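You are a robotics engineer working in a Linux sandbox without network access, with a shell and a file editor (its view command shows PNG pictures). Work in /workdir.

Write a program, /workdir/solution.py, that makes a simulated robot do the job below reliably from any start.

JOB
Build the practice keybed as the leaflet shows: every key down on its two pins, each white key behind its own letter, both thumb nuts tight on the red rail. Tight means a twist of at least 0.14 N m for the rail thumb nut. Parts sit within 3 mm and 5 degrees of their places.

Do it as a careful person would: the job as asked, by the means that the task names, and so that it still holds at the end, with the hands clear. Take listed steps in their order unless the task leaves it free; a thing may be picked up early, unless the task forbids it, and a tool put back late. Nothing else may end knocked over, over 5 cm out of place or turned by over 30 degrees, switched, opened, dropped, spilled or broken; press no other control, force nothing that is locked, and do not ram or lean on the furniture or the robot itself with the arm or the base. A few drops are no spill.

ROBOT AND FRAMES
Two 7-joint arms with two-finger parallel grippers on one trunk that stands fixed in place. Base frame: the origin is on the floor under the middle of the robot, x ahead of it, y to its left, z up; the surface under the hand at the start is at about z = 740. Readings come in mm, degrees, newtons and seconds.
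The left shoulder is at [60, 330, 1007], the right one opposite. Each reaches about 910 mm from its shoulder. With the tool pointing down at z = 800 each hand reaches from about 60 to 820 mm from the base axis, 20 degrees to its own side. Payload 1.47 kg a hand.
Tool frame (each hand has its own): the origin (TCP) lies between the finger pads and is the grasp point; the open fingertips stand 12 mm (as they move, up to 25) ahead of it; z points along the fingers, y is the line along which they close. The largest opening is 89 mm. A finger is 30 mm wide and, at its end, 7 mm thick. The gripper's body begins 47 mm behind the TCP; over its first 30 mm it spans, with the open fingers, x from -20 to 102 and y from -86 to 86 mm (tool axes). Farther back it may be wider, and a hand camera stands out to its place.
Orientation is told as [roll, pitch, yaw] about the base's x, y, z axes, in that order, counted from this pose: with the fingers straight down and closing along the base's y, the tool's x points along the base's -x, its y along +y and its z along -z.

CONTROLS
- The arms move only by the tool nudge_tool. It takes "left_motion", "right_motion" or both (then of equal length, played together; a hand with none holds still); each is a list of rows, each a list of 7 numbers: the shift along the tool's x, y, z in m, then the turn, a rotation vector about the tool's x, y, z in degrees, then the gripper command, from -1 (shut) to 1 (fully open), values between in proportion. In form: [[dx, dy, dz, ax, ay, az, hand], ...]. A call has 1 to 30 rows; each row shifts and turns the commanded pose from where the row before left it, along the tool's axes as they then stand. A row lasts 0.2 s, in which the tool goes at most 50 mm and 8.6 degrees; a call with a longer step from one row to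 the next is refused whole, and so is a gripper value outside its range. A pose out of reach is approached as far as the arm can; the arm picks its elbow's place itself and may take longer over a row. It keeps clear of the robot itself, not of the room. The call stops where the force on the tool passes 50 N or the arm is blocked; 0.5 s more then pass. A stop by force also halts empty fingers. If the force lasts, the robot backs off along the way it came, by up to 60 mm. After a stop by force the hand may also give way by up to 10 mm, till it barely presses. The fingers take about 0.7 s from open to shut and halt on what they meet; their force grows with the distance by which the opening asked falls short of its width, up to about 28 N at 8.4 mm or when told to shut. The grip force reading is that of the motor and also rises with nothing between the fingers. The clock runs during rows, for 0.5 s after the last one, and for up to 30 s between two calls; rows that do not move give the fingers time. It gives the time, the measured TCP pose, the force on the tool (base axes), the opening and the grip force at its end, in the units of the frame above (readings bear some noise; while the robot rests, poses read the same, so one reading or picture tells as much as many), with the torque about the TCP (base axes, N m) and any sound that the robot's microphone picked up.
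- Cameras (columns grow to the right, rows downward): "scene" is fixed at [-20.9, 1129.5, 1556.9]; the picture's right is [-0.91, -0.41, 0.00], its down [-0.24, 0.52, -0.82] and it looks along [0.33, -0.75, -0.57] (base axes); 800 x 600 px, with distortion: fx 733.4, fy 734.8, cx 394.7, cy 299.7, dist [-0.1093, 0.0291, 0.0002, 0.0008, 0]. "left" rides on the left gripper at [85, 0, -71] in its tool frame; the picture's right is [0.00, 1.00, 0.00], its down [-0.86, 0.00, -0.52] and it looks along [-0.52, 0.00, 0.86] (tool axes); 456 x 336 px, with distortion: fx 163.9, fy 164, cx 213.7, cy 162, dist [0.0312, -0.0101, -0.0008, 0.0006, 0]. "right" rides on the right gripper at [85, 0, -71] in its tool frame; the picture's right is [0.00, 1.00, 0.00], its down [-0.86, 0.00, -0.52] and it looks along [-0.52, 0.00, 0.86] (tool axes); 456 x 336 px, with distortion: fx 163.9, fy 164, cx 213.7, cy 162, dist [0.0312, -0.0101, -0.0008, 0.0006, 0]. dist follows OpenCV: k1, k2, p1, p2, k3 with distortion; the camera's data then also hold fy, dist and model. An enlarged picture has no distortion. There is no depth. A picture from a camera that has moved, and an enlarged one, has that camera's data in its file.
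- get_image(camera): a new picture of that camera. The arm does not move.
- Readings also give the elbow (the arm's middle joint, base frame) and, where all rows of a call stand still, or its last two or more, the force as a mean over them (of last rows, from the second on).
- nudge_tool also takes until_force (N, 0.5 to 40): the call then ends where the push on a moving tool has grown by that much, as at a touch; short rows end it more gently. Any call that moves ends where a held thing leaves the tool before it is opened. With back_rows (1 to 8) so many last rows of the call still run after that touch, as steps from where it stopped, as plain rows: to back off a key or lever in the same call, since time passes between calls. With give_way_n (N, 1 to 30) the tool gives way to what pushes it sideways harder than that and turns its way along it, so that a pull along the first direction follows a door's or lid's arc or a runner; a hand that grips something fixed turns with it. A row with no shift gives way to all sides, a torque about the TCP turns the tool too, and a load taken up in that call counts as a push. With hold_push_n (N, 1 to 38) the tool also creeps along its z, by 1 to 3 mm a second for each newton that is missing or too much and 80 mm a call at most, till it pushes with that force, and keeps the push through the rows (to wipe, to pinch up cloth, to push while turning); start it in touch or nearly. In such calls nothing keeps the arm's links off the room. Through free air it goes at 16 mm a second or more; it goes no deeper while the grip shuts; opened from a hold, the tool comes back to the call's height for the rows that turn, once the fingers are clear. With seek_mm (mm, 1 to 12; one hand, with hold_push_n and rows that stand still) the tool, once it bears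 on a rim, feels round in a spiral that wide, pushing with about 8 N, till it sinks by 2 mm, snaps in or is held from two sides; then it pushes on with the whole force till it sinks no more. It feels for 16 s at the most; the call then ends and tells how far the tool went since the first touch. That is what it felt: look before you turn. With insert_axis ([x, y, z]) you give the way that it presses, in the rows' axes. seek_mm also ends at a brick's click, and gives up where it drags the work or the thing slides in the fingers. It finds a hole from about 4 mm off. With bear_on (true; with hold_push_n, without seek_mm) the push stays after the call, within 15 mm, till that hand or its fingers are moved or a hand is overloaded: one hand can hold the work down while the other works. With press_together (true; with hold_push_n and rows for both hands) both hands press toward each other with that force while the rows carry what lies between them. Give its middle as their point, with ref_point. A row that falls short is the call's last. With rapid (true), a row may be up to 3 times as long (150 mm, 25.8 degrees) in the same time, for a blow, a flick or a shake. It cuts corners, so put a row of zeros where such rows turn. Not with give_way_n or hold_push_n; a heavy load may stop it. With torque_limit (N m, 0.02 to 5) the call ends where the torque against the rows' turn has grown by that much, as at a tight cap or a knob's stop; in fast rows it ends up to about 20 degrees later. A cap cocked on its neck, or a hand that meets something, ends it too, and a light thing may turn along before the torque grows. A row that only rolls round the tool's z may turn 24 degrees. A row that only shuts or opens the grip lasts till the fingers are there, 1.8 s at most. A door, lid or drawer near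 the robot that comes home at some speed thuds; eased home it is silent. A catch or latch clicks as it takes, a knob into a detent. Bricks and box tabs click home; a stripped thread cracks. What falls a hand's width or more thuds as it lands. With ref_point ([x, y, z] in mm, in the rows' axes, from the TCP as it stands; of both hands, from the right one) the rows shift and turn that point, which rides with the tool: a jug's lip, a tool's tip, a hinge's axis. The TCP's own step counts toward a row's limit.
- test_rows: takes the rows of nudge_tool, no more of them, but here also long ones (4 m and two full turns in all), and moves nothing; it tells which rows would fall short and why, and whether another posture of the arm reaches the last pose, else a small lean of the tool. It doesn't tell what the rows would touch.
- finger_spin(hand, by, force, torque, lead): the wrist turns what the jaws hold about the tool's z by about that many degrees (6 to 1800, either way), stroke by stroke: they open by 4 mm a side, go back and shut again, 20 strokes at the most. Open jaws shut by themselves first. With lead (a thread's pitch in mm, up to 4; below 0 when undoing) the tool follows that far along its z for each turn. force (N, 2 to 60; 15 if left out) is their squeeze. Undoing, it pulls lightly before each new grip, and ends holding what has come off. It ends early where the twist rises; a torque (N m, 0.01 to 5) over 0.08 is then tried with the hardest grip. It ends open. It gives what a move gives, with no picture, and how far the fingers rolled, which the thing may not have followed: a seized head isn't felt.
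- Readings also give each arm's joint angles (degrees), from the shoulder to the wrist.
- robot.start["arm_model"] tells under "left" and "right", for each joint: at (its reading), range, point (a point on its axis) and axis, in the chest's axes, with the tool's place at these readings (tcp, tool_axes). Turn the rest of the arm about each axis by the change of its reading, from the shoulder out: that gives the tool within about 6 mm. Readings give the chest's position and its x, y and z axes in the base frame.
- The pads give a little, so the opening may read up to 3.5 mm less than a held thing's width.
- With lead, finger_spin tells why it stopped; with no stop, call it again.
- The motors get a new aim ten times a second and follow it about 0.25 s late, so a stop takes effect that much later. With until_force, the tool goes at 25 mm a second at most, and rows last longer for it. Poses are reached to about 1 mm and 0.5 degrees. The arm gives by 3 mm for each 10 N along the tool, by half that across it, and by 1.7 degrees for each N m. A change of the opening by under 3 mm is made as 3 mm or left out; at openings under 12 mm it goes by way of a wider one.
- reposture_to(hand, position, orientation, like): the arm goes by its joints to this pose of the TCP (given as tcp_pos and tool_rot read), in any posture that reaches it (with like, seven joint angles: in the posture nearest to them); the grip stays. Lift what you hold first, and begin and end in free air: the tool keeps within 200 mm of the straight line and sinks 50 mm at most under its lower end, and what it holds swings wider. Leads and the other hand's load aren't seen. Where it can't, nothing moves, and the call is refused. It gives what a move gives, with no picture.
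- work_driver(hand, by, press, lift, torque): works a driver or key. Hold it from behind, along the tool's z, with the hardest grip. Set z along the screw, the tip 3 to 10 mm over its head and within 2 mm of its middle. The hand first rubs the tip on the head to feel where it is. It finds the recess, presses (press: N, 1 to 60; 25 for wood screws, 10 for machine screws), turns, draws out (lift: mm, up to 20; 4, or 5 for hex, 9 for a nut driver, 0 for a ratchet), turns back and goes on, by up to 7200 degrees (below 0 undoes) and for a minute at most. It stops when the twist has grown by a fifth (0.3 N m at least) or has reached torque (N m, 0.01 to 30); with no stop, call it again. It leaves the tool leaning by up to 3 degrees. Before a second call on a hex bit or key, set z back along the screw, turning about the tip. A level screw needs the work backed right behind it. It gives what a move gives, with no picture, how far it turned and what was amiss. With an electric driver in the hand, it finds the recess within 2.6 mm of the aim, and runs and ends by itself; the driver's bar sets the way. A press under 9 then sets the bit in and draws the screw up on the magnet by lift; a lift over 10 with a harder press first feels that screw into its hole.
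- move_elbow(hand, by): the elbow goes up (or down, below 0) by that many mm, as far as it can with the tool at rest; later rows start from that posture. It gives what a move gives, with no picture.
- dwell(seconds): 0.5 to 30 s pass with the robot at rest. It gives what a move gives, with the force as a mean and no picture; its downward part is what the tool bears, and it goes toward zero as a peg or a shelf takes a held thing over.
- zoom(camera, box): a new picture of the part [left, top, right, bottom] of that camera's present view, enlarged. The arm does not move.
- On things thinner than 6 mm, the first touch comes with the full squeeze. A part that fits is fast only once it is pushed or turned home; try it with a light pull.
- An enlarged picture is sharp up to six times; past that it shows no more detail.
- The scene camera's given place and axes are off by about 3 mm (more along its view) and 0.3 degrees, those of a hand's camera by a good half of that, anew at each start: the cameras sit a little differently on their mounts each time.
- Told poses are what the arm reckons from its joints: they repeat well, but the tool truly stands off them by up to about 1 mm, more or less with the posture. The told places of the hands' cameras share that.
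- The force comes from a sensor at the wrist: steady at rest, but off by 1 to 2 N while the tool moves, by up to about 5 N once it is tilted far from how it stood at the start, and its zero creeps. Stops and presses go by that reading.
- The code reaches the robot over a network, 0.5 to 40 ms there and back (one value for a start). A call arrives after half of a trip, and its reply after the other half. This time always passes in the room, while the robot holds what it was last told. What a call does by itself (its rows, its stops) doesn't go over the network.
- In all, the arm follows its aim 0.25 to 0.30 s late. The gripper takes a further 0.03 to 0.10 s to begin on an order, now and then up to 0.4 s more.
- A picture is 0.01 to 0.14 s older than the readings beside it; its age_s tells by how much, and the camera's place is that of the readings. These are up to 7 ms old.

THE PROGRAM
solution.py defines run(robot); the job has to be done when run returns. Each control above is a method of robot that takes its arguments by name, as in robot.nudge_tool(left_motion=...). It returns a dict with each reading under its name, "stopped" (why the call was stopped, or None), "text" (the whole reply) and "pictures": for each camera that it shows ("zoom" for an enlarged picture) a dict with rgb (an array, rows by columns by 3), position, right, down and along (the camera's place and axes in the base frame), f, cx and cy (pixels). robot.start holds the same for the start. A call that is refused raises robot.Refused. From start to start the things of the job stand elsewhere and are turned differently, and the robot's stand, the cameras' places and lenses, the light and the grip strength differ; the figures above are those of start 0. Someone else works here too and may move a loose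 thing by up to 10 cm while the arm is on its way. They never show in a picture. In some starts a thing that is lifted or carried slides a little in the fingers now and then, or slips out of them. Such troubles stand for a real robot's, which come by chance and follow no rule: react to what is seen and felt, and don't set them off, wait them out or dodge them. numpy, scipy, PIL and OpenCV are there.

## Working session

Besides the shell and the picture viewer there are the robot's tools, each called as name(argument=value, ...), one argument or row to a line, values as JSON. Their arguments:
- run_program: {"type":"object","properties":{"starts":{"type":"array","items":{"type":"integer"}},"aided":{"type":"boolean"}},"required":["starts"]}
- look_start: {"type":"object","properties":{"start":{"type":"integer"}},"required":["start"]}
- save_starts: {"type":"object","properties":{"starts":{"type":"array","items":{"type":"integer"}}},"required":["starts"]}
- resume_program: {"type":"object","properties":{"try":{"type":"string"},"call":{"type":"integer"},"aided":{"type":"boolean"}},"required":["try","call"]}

Start 0 reads:
time: 0.0
left_tcp_pos: [373.1, 118.1, 1082.8]
left_tool_rot: [-0.2, 0.0, 0.1]
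left_contact_force: [0.0, 0.0, 0.0]
left_wrist_torque: [0.0, 0.0, 0.0]
left_gripper_width: 88.8
left_gripper_force: 0.0
left_joint angles: [60.8, -21.3, -21.7, 117.4, -7.7, 82.4, -138.5]
left_elbow: [47.0, 393.1, 1298.0]
right_tcp_pos: [470.8, -265.8, 1008.5]
right_tool_rot: [0.0, 0.0, 0.0]
right_contact_force: [0.0, 0.0, 0.0]
right_wrist_torque: [0.0, 0.0, 0.0]
right_gripper_width: 88.8
right_gripper_force: 0.0
right_joint angles: [93.5, -42.0, -65.5, 120.0, -37.9, 82.4, -139.2]
right_elbow: [119.1, -507.0, 1238.9]
chest position: [-0.0, 0.0, 1006.9]
chest axes: [[1.0, 0.0004, 0.0], [-0.0004, 1.0, 0.0], [0.0, 0.0, 1.0]]
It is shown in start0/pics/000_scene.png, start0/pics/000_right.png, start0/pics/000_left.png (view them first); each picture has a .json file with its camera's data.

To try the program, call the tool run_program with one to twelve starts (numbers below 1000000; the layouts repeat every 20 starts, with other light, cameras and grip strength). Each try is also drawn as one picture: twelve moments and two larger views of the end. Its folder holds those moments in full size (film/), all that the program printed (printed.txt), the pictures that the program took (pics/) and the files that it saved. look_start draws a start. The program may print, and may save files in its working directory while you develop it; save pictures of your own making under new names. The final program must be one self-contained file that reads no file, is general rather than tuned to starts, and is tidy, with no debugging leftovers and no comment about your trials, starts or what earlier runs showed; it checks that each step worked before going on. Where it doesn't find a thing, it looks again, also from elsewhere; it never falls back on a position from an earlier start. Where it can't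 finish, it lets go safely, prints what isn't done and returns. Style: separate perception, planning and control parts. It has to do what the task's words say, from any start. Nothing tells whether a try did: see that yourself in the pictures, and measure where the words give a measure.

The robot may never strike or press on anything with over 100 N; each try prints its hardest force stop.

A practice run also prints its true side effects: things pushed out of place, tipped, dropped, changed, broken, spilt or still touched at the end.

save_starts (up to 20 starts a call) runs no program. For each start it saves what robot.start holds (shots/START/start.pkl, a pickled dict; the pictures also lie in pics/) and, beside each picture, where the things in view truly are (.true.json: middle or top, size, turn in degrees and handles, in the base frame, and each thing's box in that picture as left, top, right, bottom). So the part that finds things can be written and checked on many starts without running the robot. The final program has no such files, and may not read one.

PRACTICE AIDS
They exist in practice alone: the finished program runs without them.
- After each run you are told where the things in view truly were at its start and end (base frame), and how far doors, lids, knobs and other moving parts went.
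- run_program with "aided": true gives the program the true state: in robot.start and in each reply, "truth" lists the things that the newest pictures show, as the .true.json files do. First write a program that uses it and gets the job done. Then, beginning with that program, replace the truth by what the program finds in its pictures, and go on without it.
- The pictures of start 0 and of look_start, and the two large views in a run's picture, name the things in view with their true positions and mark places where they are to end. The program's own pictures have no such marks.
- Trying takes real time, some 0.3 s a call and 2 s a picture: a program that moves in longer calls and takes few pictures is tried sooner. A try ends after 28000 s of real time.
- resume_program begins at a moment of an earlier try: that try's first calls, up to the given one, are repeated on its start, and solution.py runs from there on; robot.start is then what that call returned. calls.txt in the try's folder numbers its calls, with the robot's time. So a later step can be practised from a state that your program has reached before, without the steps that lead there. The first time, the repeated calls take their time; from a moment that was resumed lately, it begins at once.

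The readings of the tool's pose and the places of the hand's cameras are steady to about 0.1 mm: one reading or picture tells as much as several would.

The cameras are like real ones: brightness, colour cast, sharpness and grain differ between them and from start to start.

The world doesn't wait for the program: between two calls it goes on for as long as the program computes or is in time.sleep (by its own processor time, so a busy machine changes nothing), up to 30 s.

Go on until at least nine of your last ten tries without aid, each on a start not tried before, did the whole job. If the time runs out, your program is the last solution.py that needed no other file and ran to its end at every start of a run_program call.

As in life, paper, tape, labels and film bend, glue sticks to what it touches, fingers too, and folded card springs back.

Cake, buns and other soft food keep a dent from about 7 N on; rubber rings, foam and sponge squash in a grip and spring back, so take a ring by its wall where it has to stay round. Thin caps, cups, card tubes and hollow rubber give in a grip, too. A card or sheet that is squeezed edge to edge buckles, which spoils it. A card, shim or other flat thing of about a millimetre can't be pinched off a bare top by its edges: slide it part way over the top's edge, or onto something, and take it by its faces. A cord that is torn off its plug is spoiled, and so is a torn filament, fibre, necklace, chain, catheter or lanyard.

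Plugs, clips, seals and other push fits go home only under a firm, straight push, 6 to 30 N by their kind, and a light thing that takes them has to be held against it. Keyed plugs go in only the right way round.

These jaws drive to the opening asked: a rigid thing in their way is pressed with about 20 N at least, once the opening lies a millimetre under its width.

```bash
cd /workdir; ls -laR . | head -50; cat start0/pics/*.json; nproc; free -g; python3 -V; pip list 2>/dev/null
```

```text
.:
total 16
drwxr-xr-x  4 agent agent 4096 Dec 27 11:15 .
drwxr-xr-x 22 root  root  4096 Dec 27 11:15 ..
drwxr-xr-x  2 agent agent 4096 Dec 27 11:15 pics
drwxr-xr-x  3 agent agent 4096 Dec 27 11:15 start0

./pics:
total 8
drwxr-xr-x 2 agent agent 4096 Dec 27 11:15 .
drwxr-xr-x 4 agent agent 4096 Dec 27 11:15 ..

./start0:
total 12
drwxr-xr-x 3 agent agent 4096 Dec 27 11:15 .
drwxr-xr-x 4 agent agent 4096 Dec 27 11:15 ..
drwxr-xr-x 2 agent agent 4096 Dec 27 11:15 pics

./start0/pics:
total 1196
drwxr-xr-x 2 agent agent   4096 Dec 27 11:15 .
drwxr-xr-x 3 agent agent   4096 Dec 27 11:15 ..
-rw-r--r-- 1 agent agent    272 Jan  1  1970 000_left.json
-rw-r--r-- 1 agent agent 261885 Jan  1  1970 000_left.png
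-rw-r--r-- 1 agent agent    274 Jan  1  1970 000_right.json
-rw-r--r-- 1 agent agent 247359 Jan  1  1970 000_right.png
-rw-r--r-- 1 agent agent    276 Jan  1  1970 000_scene.json
-rw-r--r-- 1 agent agent 688438 Jan  1  1970 000_scene.png
{"position": [288.1, 118.1, 1153.3], "right": [-0.0025, 1.0, -0.0014], "down": [0.8559, 0.003, 0.5171], "along": [0.5171, 0.0001, -0.8559], "f": 163.9, "cx": 213.7, "cy": 162.0, "fy": 164.0, "dist": [0.0312, -0.0101, -0.0008, 0.0006, 0], "model": "radial", "age_s": 0.038}{"position": [385.0, -265.5, 1080.1], "right": [-0.0001, 1.0, 0.0016], "down": [0.8559, -0.0008, 0.5172], "along": [0.5173, 0.0014, -0.8559], "f": 163.9, "cx": 213.7, "cy": 162.0, "fy": 164.0, "dist": [0.0312, -0.0101, -0.0008, 0.0006, 0], "model": "radial", "age_s": 0.027}{"position": [-20.9, 1129.5, 1556.9], "right": [-0.9125, -0.4091, 0.0], "down": [-0.2351, 0.5243, -0.8184], "along": [0.3349, -0.7468, -0.5746], "f": 733.4, "cx": 394.7, "cy": 299.7, "fy": 734.8, "dist": [-0.1093, 0.0291, 0.0002, 0.0008, 0], "model": "radial", "age_s": 0.097}2
               total        used        free      shared  buff/cache   available
Mem:               3           0           3           0           0           3
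Swap:              0           0           0
Python 3.13.15
```

View /workdir/start0/pics/000_scene.png

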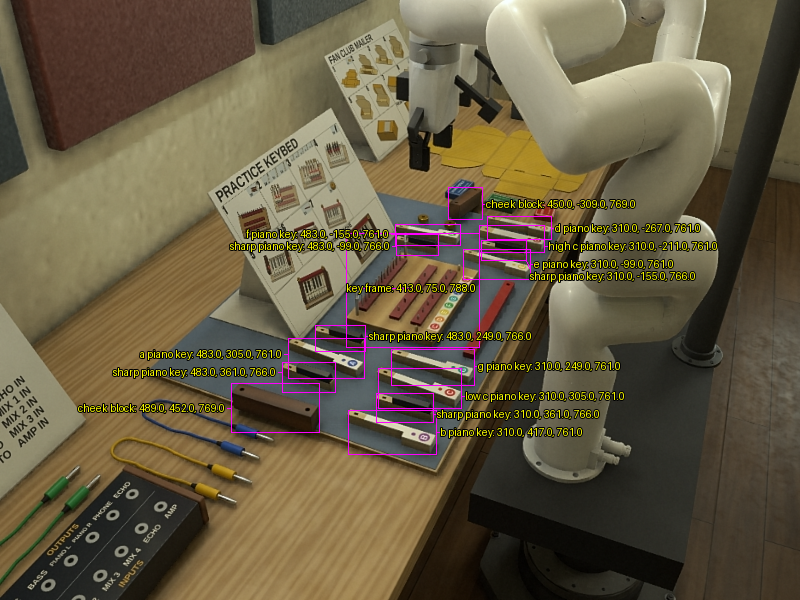

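View /workdir/start0/pics/000_right.png

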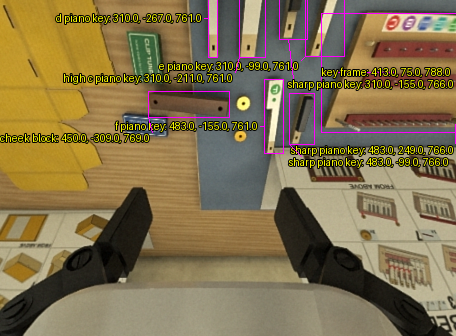

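View /workdir/start0/pics/000_left.png

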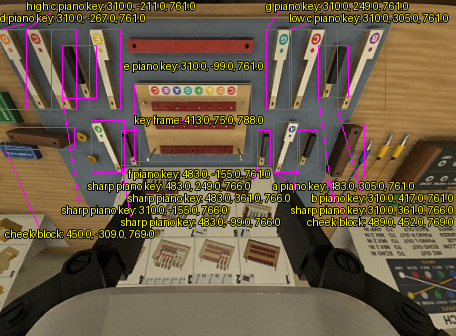

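save_starts(
  starts=[0,1,2,3,4,5,6,7,8,9,10,11,12,13,14,15,16,17,18,19],
)

```text
shots/0: start.pkl, pics/000_scene.true.json, pics/000_right.true.json, pics/000_left.true.json
shots/1: start.pkl, pics/000_scene.true.json, pics/000_right.true.json, pics/000_left.true.json
shots/2: start.pkl, pics/000_scene.true.json, pics/000_right.true.json, pics/000_left.true.json
shots/3: start.pkl, pics/000_scene.true.json, pics/000_right.true.json, pics/000_left.true.json
shots/4: start.pkl, pics/000_scene.true.json, pics/000_right.true.json, pics/000_left.true.json
shots/5: start.pkl, pics/000_scene.true.json, pics/000_right.true.json, pics/000_left.true.json
shots/6: start.pkl, pics/000_scene.true.json, pics/000_right.true.json, pics/000_left.true.json
shots/7: start.pkl, pics/000_scene.true.json, pics/000_right.true.json, pics/000_left.true.json
shots/8: start.pkl, pics/000_scene.true.json, pics/000_right.true.json, pics/000_left.true.json
shots/9: start.pkl, pics/000_scene.true.json, pics/000_right.true.json, pics/000_left.true.json
shots/10: start.pkl, pics/000_scene.true.json, pics/000_right.true.json, pics/000_left.true.json
shots/11: start.pkl, pics/000_scene.true.json, pics/000_right.true.json, pics/000_left.true.json
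shots/12: start.pkl, pics/000_scene.true.json, pics/000_right.true.json, pics/000_left.true.json
shots/13: start.pkl, pics/000_scene.true.json, pics/000_right.true.json, pics/000_left.true.json
shots/14: start.pkl, pics/000_scene.true.json, pics/000_right.true.json, pics/000_left.true.json
shots/15: start.pkl, pics/000_scene.true.json, pics/000_right.true.json, pics/000_left.true.json
shots/16: start.pkl, pics/000_scene.true.json, pics/000_right.true.json, pics/000_left.true.json
shots/17: start.pkl, pics/000_scene.true.json, pics/000_right.true.json, pics/000_left.true.json
shots/18: start.pkl, pics/000_scene.true.json, pics/000_right.true.json, pics/000_left.true.json
shots/19: start.pkl, pics/000_scene.true.json, pics/000_right.true.json, pics/000_left.true.json
```

```bash
cd /workdir; cat > solution.py <<'EOF'
import numpy as np, pickle
from PIL import Image
def run(robot):
    print({k:(v if k not in('pictures',) else list(v)) for k,v in robot.start.items()})
    for k,p in robot.start['pictures'].items():
        print(k,{a:(b if a!='rgb' else b.shape) for a,b in p.items()})
    for n,(cam,box) in enumerate([('scene',[200,100,410,340]),('scene',[200,170,320,260]),('scene',[280,110,400,200]),('scene',[240,230,360,320]),('scene',[300,180,420,270]),
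        ('scene',[340,230,500,350]),('scene',[230,320,480,470]),('scene',[380,170,570,300]),('left',[130,30,270,170]),('left',[120,160,300,290])]):
        r=robot.zoom(camera=cam,box=box)
        p=r['pictures']['zoom']
        print(n,{a:(b if a!='rgb' else b.shape) for a,b in p.items()}, r.get('time'))
        print(r['text'])
EOF
```

```text
(no output)
```

run_program(
  starts=[0],
  aided=true,
)

```text
start 0: the program ran to its end; ended at 1 s after 10 calls; force stops 0; side effects: none; picture: runs/002_start0/film.png
truly, at the start (base frame, mm): key frame middle [413.0, 75.0, 788.0], turned -90.0 degrees; low c piano key middle [310.0, 305.0, 761.0], turned -94.0 degrees; d piano key middle [310.0, -267.0, 761.0], turned -89.0 degrees; e piano key middle [310.0, -99.0, 761.0], turned -93.0 degrees; f piano key middle [483.0, -155.0, 761.0], turned -86.0 degrees; g piano key middle [310.0, 249.0, 761.0], turned -90.0 degrees; a piano key middle [483.0, 305.0, 761.0], turned -94.0 degrees; b piano key middle [310.0, 417.0, 761.0], turned -89.0 degrees; high c piano key middle [310.0, -211.0, 761.0], turned -91.0 degrees; sharp piano key middle [483.0, 249.0, 766.0], turned -89.0 degrees; sharp piano key middle [310.0, 361.0, 766.0], turned -88.0 degrees; sharp piano key middle [483.0, 361.0, 766.0], turned -91.0 degrees; sharp piano key middle [310.0, -155.0, 766.0], turned -90.0 degrees; sharp piano key middle [483.0, -99.0, 766.0], turned -89.0 degrees; cheek block middle [489.0, 452.0, 769.0], turned 92.0 degrees; cheek block middle [450.0, -309.0, 769.0], turned -3.0 degrees
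truly, at the end (base frame, mm): key frame middle [413.0, 75.0, 788.0], turned -90.0 degrees; low c piano key middle [310.0, 305.0, 761.0], turned -94.0 degrees; d piano key middle [310.0, -267.0, 761.0], turned -89.0 degrees; e piano key middle [310.0, -99.0, 761.0], turned -93.0 degrees; f piano key middle [483.0, -155.0, 761.0], turned -86.0 degrees; g piano key middle [310.0, 249.0, 761.0], turned -90.0 degrees; a piano key middle [483.0, 305.0, 761.0], turned -94.0 degrees; b piano key middle [310.0, 417.0, 761.0], turned -89.0 degrees; high c piano key middle [310.0, -211.0, 761.0], turned -91.0 degrees; sharp piano key middle [483.0, 249.0, 766.0], turned -89.0 degrees; sharp piano key middle [310.0, 361.0, 766.0], turned -88.0 degrees; sharp piano key middle [483.0, 361.0, 766.0], turned -91.0 degrees; sharp piano key middle [310.0, -155.0, 766.0], turned -90.0 degrees; sharp piano key middle [483.0, -99.0, 766.0], turned -89.0 degrees; cheek block middle [489.0, 452.0, 769.0], turned 92.0 degrees; cheek block middle [450.0, -309.0, 769.0], turned -3.0 degrees
 of its own
2 {'position': array([ -20.9, 1129.5, 1556.9]), 'right': array([-0.9125, -0.4091,  0.    ]), 'down': array([-0.2351,  0.5243, -0.8184]), 'along': array([ 0.3349, -0.7468, -0.5746]), 'f': 4818.2, 'cx': 763.3, 'cy': 1256.7, 'age_s': 0.091, 'rgb': (602, 800, 3)} None
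6.57 times; it has an f, cx and cy of its own
3 {'position': array([ -20.9, 1129.5, 1556.9]), 'right': array([-0.9125, -0.4091,  0.    ]), 'down': array([-0.2351,  0.5243, -0.8184]), 'along': array([ 0.3349, -0.7468, -0.5746]), 'f': 4847.4, 'cx': 1029.3, 'cy': 464.8, 'age_s': 0.074, 'rgb': (602, 800, 3)} None
6.61 times; it has an f, cx and cy of its own
4 {'position': array([ -20.9, 1129.5, 1556.9]), 'right': array([-0.9125, -0.4091,  0.    ]), 'down': array([-0.2351,  0.5243, -0.8184]), 'along': array([ 0.3349, -0.7468, -0.5746]), 'f': 4868.2, 'cx': 631.7, 'cy': 797.7, 'age_s': 0.078, 'rgb': (602, 800, 3)} None
6.64 times; it has an f, cx and cy of its own
5 {'position': array([ -20.9, 1129.5, 1556.9]), 'right': array([-0.9125, -0.4091,  0.    ]), 'down': array([-0.2351,  0.5243, -0.8184]), 'along': array([ 0.3349, -0.7468, -0.5746]), 'f': 3658.3, 'cx': 273.3, 'cy': 349.1, 'age_s': 0.081, 'rgb': (602, 800, 3)} None
4.99 times; it has an f, cx and cy of its own
6 {'position': array([ -20.9, 1129.5, 1556.9]), 'right': array([-0.9125, -0.4091,  0.    ]), 'down': array([-0.2351,  0.5243, -0.8184]), 'along': array([ 0.3349, -0.7468, -0.5746]), 'f': 2322.4, 'cx': 527.9, 'cy': -3.7, 'age_s': 0.095, 'rgb': (602, 800, 3)} None
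3.17 times; it has an f, cx and cy of its own
7 {'position': array([ -20.9, 1129.5, 1556.9]), 'right': array([-0.9125, -0.4091,  0.    ]), 'down': array([-0.2351,  0.5243, -0.8184]), 'along': array([ 0.3349, -0.7468, -0.5746]), 'f': 3061.4, 'cx': 61.6, 'cy': 572.9, 'age_s': 0.098, 'rgb': (602, 800, 3)} None
4.17 times; it has an f, cx and cy of its own
8 {'position': array([ 288.2,  117.9, 1153.3]), 'right': array([-0.0022,  1.    , -0.0014]), 'down': array([0.8559, 0.0026, 0.5171]), 'along': array([ 5.172e-01, -1.000e-04, -8.559e-01]), 'f': 397.5, 'cx': 260.7, 'cy': 314.4, 'age_s': 0.033, 'rgb': (334, 456, 3)} None
2.43 times; it has an f, cx and cy of its own
9 {'position': array([ 288.2,  117.9, 1153.3]), 'right': array([-0.0022,  1.    , -0.0014]), 'down': array([0.8559, 0.0026, 0.5171]), 'along': array([ 5.171e-01, -1.000e-04, -8.559e-01]), 'f': 418.6, 'cx': 237.4, 'cy': 8.2, 'age_s': 0.016, 'rgb': (334, 456, 3)} None
2.55 times; it has an f, cx and cy of its own
```

```bash
cd /workdir; ls -R runs/002_start0; head -c 9000 runs/002_start0/printed.txt; echo; cat shots/0/pics/000_scene.true.json
```

```text
runs/002_start0:
calls.txt
film
film.png
pics
printed.txt
solution.py

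runs/002_start0/film:
00_0s.png
01_0s.png
02_0s.png
03_0s.png
04_0s.png
05_0s.png
06_1s.png
07_1s.png
08_1s.png
09_1s.png
10_1s.png
11_1s.png

runs/002_start0/pics:
000_left.json
000_left.png
000_right.json
000_right.png
000_scene.json
000_scene.png
001_zoom.json
001_zoom.png
002_zoom.json
002_zoom.png
003_zoom.json
003_zoom.png
004_zoom.json
004_zoom.png
005_zoom.json
005_zoom.png
006_zoom.json
006_zoom.png
007_zoom.json
007_zoom.png
008_zoom.json
008_zoom.png
009_zoom.json
009_zoom.png
010_zoom.json
010_zoom.png
{'stopped': None, 'text': 'time: 0.0\nleft_tcp_pos: [373.1, 118.1, 1082.8]\nleft_tool_rot: [-0.2, 0.0, 0.1]\nleft_contact_force: [0.0, 0.0, 0.0]\nleft_wrist_torque: [0.0, 0.0, 0.0]\nleft_gripper_width: 88.8\nleft_gripper_force: 0.0\nleft_joint angles: [60.8, -21.3, -21.7, 117.4, -7.7, 82.4, -138.5]\nleft_elbow: [47.0, 393.1, 1298.0]\nright_tcp_pos: [470.8, -265.8, 1008.5]\nright_tool_rot: [0.0, 0.0, 0.0]\nright_contact_force: [0.0, 0.0, 0.0]\nright_wrist_torque: [0.0, 0.0, 0.0]\nright_gripper_width: 88.8\nright_gripper_force: 0.0\nright_joint angles: [93.5, -42.0, -65.5, 120.0, -37.9, 82.4, -139.2]\nright_elbow: [119.1, -507.0, 1238.9]\nchest position: [-0.0, 0.0, 1006.9]\nchest axes: [[1.0, 0.0004, 0.0], [-0.0004, 1.0, 0.0], [0.0, 0.0, 1.0]]', 'time': 0.0, 'left_tcp_pos': [373.1, 118.1, 1082.8], 'left_tool_rot': [-0.2, 0.0, 0.1], 'left_contact_force': [0.0, 0.0, 0.0], 'left_wrist_torque': [0.0, 0.0, 0.0], 'left_gripper_width': 88.8, 'left_gripper_force': 0.0, 'left_joint angles': [60.8, -21.3, -21.7, 117.4, -7.7, 82.4, -138.5], 'left_elbow': [47.0, 393.1, 1298.0], 'right_tcp_pos': [470.8, -265.8, 1008.5], 'right_tool_rot': [0.0, 0.0, 0.0], 'right_contact_force': [0.0, 0.0, 0.0], 'right_wrist_torque': [0.0, 0.0, 0.0], 'right_gripper_width': 88.8, 'right_gripper_force':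 0.0, 'right_joint angles': [93.5, -42.0, -65.5, 120.0, -37.9, 82.4, -139.2], 'right_elbow': [119.1, -507.0, 1238.9], 'chest position': [-0.0, 0.0, 1006.9], 'chest axes': [[1.0, 0.0004, 0.0], [-0.0004, 1.0, 0.0], [0.0, 0.0, 1.0]], 'truth': [{'name': 'key frame', 'centre': [413.0, 75.0, 788.0], 'size': [248.0, 168.0, 73.0], 'yaw': -90.0, 'tilt': 0, 'foot_top_z': [752.0, 825.0]}, {'name': 'low c piano key', 'centre': [310.0, 305.0, 761.0], 'size': [22.0, 140.0, 18.0], 'yaw': -94.0, 'tilt': 0, 'foot_top_z': [752.0, 770.0]}, {'name': 'd piano key', 'centre': [310.0, -267.0, 761.0], 'size': [22.0, 140.0, 18.0], 'yaw': -89.0, 'tilt': 0, 'foot_top_z': [752.0, 770.0]}, {'name': 'e piano key', 'centre': [310.0, -99.0, 761.0], 'size': [22.0, 140.0, 18.0], 'yaw': -93.0, 'tilt': 0, 'foot_top_z': [752.0, 770.0]}, {'name': 'f piano key', 'centre': [483.0, -155.0, 761.0], 'size': [22.0, 140.0, 18.0], 'yaw': -86.0, 'tilt': 0, 'foot_top_z': [752.0, 770.0]}, {'name': 'g piano key', 'centre': [310.0, 249.0, 761.0], 'size': [22.0, 140.0, 18.0], 'yaw': -90.0, 'tilt': 0, 'foot_top_z': [752.0, 770.0]}, {'name': 'a piano key', 'centre': [483.0, 305.0, 761.0], 'size': [22.0, 140.0, 18.0], 'yaw': -94.0, 'tilt': 0, 'foot_top_z': [752.0, 770.0]}, {'name': 'b piano key', 'centre': [310.0, 417.0, 761.0], 'size': [22.0, 140.0, 18.0], 'yaw': -89.0, 'tilt': 0, 'foot_top_z': [752.0, 770.0]}, {'name': 'high c piano key', 'centre': [310.0, -211.0, 761.0], 'size': [22.0, 140.0, 18.0], 'yaw': -91.0, 'tilt': 0, 'foot_top_z': [752.0, 770.0]}, {'name': 'sharp piano key', 'centre': [483.0, 249.0, 766.0], 'size': [12.0, 92.0, 29.0], 'yaw': -89.0, 'tilt': 0, 'foot_top_z': [752.0, 781.0]}, {'name': 'sharp piano key', 'centre': [310.0, 361.0, 766.0], 'size': [12.0, 92.0, 29.0], 'yaw': -88.0, 'tilt': 0, 'foot_top_z':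 [752.0, 781.0]}, {'name': 'sharp piano key', 'centre': [483.0, 361.0, 766.0], 'size': [12.0, 92.0, 29.0], 'yaw': -91.0, 'tilt': 0, 'foot_top_z': [752.0, 781.0]}, {'name': 'sharp piano key', 'centre': [310.0, -155.0, 766.0], 'size': [12.0, 92.0, 29.0], 'yaw': -90.0, 'tilt': 0, 'foot_top_z': [752.0, 781.0]}, {'name': 'sharp piano key', 'centre': [483.0, -99.0, 766.0], 'size': [12.0, 92.0, 29.0], 'yaw': -89.0, 'tilt': 0, 'foot_top_z': [752.0, 781.0]}, {'name': 'cheek block', 'centre': [489.0, 452.0, 769.0], 'size': [26.0, 140.0, 34.0], 'yaw': 92.0, 'tilt': 0, 'foot_top_z': [752.0, 786.0]}, {'name': 'cheek block', 'centre': [450.0, -309.0, 769.0], 'size': [26.0, 140.0, 34.0], 'yaw': -3.0, 'tilt': 10, 'foot_top_z': [740.0, 797.0]}], 'pictures': ['scene', 'right', 'left'], 'arm_model': {'left': {'at': [60.79, -21.29, -21.69, 117.41, -7.68, 82.43, -138.49], 'range': [[-175.0, 175.0], [-116.0, 118.0], [-175.0, 175.0], [-3.0, 181.0], [-175.0, 175.0], [-95.0, 178.0], [-175.0, 175.0]], 'point': [[60.0, 330.0, 0.0], [60.0, 330.0, 0.0], [8.1, 422.9, 273.0], [47.2, 392.6, 290.7], [316.1, 169.0, 322.5], [316.1, 169.0, 322.5], [373.1, 118.4, 225.7]], 'axis': [[0.0, 0.0, -1.0], [0.8728, 0.488, 0.0], [0.1772, -0.3169, -0.9318], [0.643, 0.754, -0.1342], [-0.743, 0.6566, 0.1295], [0.6621, 0.7495, -0.0016], [-0.0006, 0.0027, 1.0]], 'slides': [False, False, False, False, False, False, False], 'tcp': [373.2, 118.0, 75.9], 'tool_axes': [[-1.0, -0.001, -0.0006], [-0.001, 1.0, -0.0027], [0.0006, -0.0027, -1.0]]}, 'right': {'at': [93.47, -41.97, -65.52, 119.96, -37.88, 82.43, -139.15], 'range': [[-175.0, 175.0], [-116.0, 118.0], [-175.0, 175.0], [-3.0, 181.0], [-175.0, 175.0], [-95.0, 178.0], [-175.0, 175.0]], 'point': [[60.0, -330.0, 0.0], [60.0, -330.0, 0.0], [71.9, -525.6, 217.8], [118.6, -506.6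, 232.4], [412.8, -315.6, 248.1], [412.8, -315.6, 248.1], [470.4, -265.9, 151.2]], 'axis': [[0.0, 0.0, 1.0], [-0.9982, -0.0605, 0.0], [0.0405, -0.6676, 0.7434], [-0.4546, 0.6503, 0.6087], [0.7507, 0.6475, -0.1311], [-0.6532, 0.7572, -0.0001], [0.0005, 0.0003, -1.0]], 'slides': [False, False, False, False, False, False, False], 'tcp': [470.5, -265.9, 1.4], 'tool_axes': [[-1.0, 0.0011, -0.0005], [0.0011, 1.0, 0.0003], [0.0005, 0.0003, -1.0]]}}}
scene {'position': array([ -20.9, 1129.5, 1556.9]), 'right': array([-0.9125, -0.4091,  0.    ]), 'down': array([-0.2351,  0.5243, -0.8184]), 'along': array([ 0.3349, -0.7468, -0.5746]), 'f': 733.4, 'cx': 394.7, 'cy': 299.7, 'fy': 734.8, 'dist': array([-0.1093,  0.0291,  0.0002,  0.0008,  0.    ]), 'model': 'radial', 'age_s': 0.097, 'rgb': (600, 800, 3)}
right {'position': array([ 385. , -265.5, 1080.1]), 'right': array([-1.0e-04,  1.0e+00,  1.6e-03]), 'down': array([ 8.559e-01, -8.000e-04,  5.172e-01]), 'along': array([ 0.5173,  0.0014, -0.8559]), 'f': 163.9, 'cx': 213.7, 'cy': 162.0, 'fy': 164.0, 'dist': array([ 0.0312, -0.0101, -0.0008,  0.0006,  0.    ]), 'model': 'radial', 'age_s': 0.027, 'rgb': (336, 456, 3)}
left {'position': array([ 288.1,  118.1, 1153.3]), 'right': array([-0.0025,  1.    , -0.0014]), 'down': array([0.8559, 0.003 , 0.5171]), 'along': array([ 5.171e-01,  1.000e-04, -8.559e-01]), 'f': 163.9, 'cx': 213.7, 'cy': 162.0, 'fy': 164.0, 'dist': array([ 0.0312, -0.0101, -0.0008,  0.0006,  0.    ]), 'model': 'radial', 'age_s': 0.038, 'rgb': (336, 456, 3)}
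0 {'position': array([ -20.9, 1129.5, 1556.9]), 'right': array([-0.9125, -0.4091,  0.    ]), 'down': array([-0.2351,  0.5243, -0.8184]), 'along': array([ 0.3349, -0.7468, -0.5746]), 'f': 1814.3, 'cx': 625.8, 'cy': 501.2, 'age_s': 0.074, 'rgb': (602, 800, 3)} None
2.47 times; it has an f, cx and cy of its own
1 {'position': array([ -20.9, 1129.5, 1556.9]), 'right': array([-0.9125, -0.4091,  0.    ]), 'down': array([-0.2351,  0.5243, -0.8184]), 'along': array([ 0.3349, -0.7468, -0.5746]), 'f': 4799.8, 'cx': 1289.6, 'cy': 859.3, 'age_s': 0.088, 'rgb': (602, 800, 3)} None
6.54 times; it has an f, cx and cy of its own
2 {'position': array([ -20.9, 1129.5, 1556.9]), 'right': array([-0.9125, -0.4091,  0.    ]), 'down': array([-0.2351,  0.5243, -0.8184]), 'along': array([ 0.3349, -0.7468, -0.5746]), 'f': 4818.2, 'cx': 763.3, 'cy': 1256.7, 'age_s': 0.091, 'rgb': (602, 800, 3)} None
6.57 times; it has an f, cx and cy of its own
3 {'position': array([ -20.9, 1129.5, 1556.9]), 'right': array([-0.9125, -0.4091,  0.    ]), 'down': array([-0.2351,  0.5243, -0.8184]), 'along': array([ 0.3349, -0.7468, -0.5746]), 'f': 4847.4, 'cx': 1029.3, 'cy': 464.8, 'age_s': 0.074, 'rgb': (602, 800, 3)} None
6.61 times; it has an f, cx and cy of its own
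4 {'position': array([ -20.9, 1129.5, 1556.9]), 'right': array([-0.9125, -0.4091,  0.    ]), 'down': array([-0.2351,  0.5243, -0.8184]), 'along': array([ 0.3349, -0.7468, -0.5746]), 'f': 4868.2, 'cx': 631.7, 'cy': 797.7, 'age_s': 0.078, 'rgb': (602, 800, 3)} None
6.64 times; it has an f, cx and cy of its own
5 {'position': array([ -20.9, 1129.5, 1556.9]), 'right': array([-0.9125, -0.4091,  0.    ]), 'down': array([-0.2351,  0.5243, -0.8184]), 'along': array([ 0.3349, -0.7468, -0.5746]), 'f': 3658.3, 'cx': 273.3, 'cy': 349.1, 'age_s': 0.081, 'rgb': (602, 800, 3)} None
4.99 times; it has an f, cx and cy of its own
6 {'position': array([ -20.9, 1129.5, 1556.9]), 'right': array([-0.9125, -0.4091,  0.    ]), 'down': array([-0.2351,  0.5243, -0.8184]), 'along': array([ 0.3349, -0.7468, -0.5746]), 'f': 2322.4, 'cx': 527.9, 'cy': -3.7, 'age_s': 0.095, 'rgb': (602, 800, 3)} None
3.17 times; it has an f, cx and cy of its own
7 {'position': array([ -20.9, 1129.5, 1556.9]), 'right': array([-0.9125, -0.4091,  0.    ]), 'down': array([-0.2351,  0.5243, -0.8184]), 'along': array([ 0.3349, -0.7468, -0.5746]), 'f': 3061.4, 'cx': 61.6, 'cy': 572.9, 'age_s': 0.098, 'rgb': (602, 800, 3)} None
4.17 times; it has an f, cx and cy of its own
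8 {'position': array([ 288.2,  117.9, 1153.3]), 'right': array([-0.0022,  1.    , -0.0014]), '
{"time_s": 0.0, "things": [{"name": "key frame", "centre": [413.0, 75.0, 788.0], "size": [248.0, 168.0, 73.0], "yaw": -90.0, "tilt": 0, "foot_top_z": [752.0, 825.0], "box": [346, 233, 479, 347]}, {"name": "low c piano key", "centre": [310.0, 305.0, 761.0], "size": [22.0, 140.0, 18.0], "yaw": -94.0, "tilt": 0, "foot_top_z": [752.0, 770.0], "box": [378, 368, 461, 408]}, {"name": "d piano key", "centre": [310.0, -267.0, 761.0], "size": [22.0, 140.0, 18.0], "yaw": -89.0, "tilt": 0, "foot_top_z": [752.0, 770.0], "box": [487, 216, 551, 239]}, {"name": "e piano key", "centre": [310.0, -99.0, 761.0], "size": [22.0, 140.0, 18.0], "yaw": -93.0, "tilt": 0, "foot_top_z": [752.0, 770.0], "box": [463, 249, 530, 279]}, {"name": "f piano key", "centre": [483.0, -155.0, 761.0], "size": [22.0, 140.0, 18.0], "yaw": -86.0, "tilt": 0, "foot_top_z": [752.0, 770.0], "box": [395, 224, 460, 245]}, {"name": "g piano key", "centre": [310.0, 249.0, 761.0], "size": [22.0, 140.0, 18.0], "yaw": -90.0, "tilt": 0, "foot_top_z": [752.0, 770.0], "box": [391, 349, 474, 385]}, {"name": "a piano key", "centre": [483.0, 305.0, 761.0], "size": [22.0, 140.0, 18.0], "yaw": -94.0, "tilt": 0, "foot_top_z": [752.0, 770.0], "box": [288, 338, 364, 378]}, {"name": "b piano key", "centre": [310.0, 417.0, 761.0], "size": [22.0, 140.0, 18.0], "yaw": -89.0, "tilt": 0, "foot_top_z": [752.0, 770.0], "box": [348, 410, 436, 454]}, {"name": "high c piano key", "centre": [310.0, -211.0, 761.0], "size": [22.0, 140.0, 18.0], "yaw": -91.0, "tilt": 0, "foot_top_z": [752.0, 770.0], "box": [479, 225, 544, 252]}, {"name": "sharp piano key", "centre": [483.0, 249.0, 766.0], "size": [12.0, 92.0, 29.0], "yaw": -89.0, "tilt": 0, "foot_top_z": [752.0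, 781.0], "box": [315, 325, 365, 351]}, {"name": "sharp piano key", "centre": [310.0, 361.0, 766.0], "size": [12.0, 92.0, 29.0], "yaw": -88.0, "tilt": 0, "foot_top_z": [752.0, 781.0], "box": [376, 393, 433, 422]}, {"name": "sharp piano key", "centre": [483.0, 361.0, 766.0], "size": [12.0, 92.0, 29.0], "yaw": -91.0, "tilt": 0, "foot_top_z": [752.0, 781.0], "box": [282, 362, 335, 392]}, {"name": "sharp piano key", "centre": [310.0, -155.0, 766.0], "size": [12.0, 92.0, 29.0], "yaw": -90.0, "tilt": 0, "foot_top_z": [752.0, 781.0], "box": [481, 240, 526, 260]}, {"name": "sharp piano key", "centre": [483.0, -99.0, 766.0], "size": [12.0, 92.0, 29.0], "yaw": -89.0, "tilt": 0, "foot_top_z": [752.0, 781.0], "box": [396, 234, 438, 255]}, {"name": "cheek block", "centre": [489.0, 452.0, 769.0], "size": [26.0, 140.0, 34.0], "yaw": 92.0, "tilt": 0, "foot_top_z": [752.0, 786.0], "box": [231, 383, 319, 432]}, {"name": "cheek block", "centre": [450.0, -309.0, 769.0], "size": [26.0, 140.0, 34.0], "yaw": -3.0, "tilt": 10, "foot_top_z": [740.0, 797.0], "box": [448, 187, 482, 219]}]}
```

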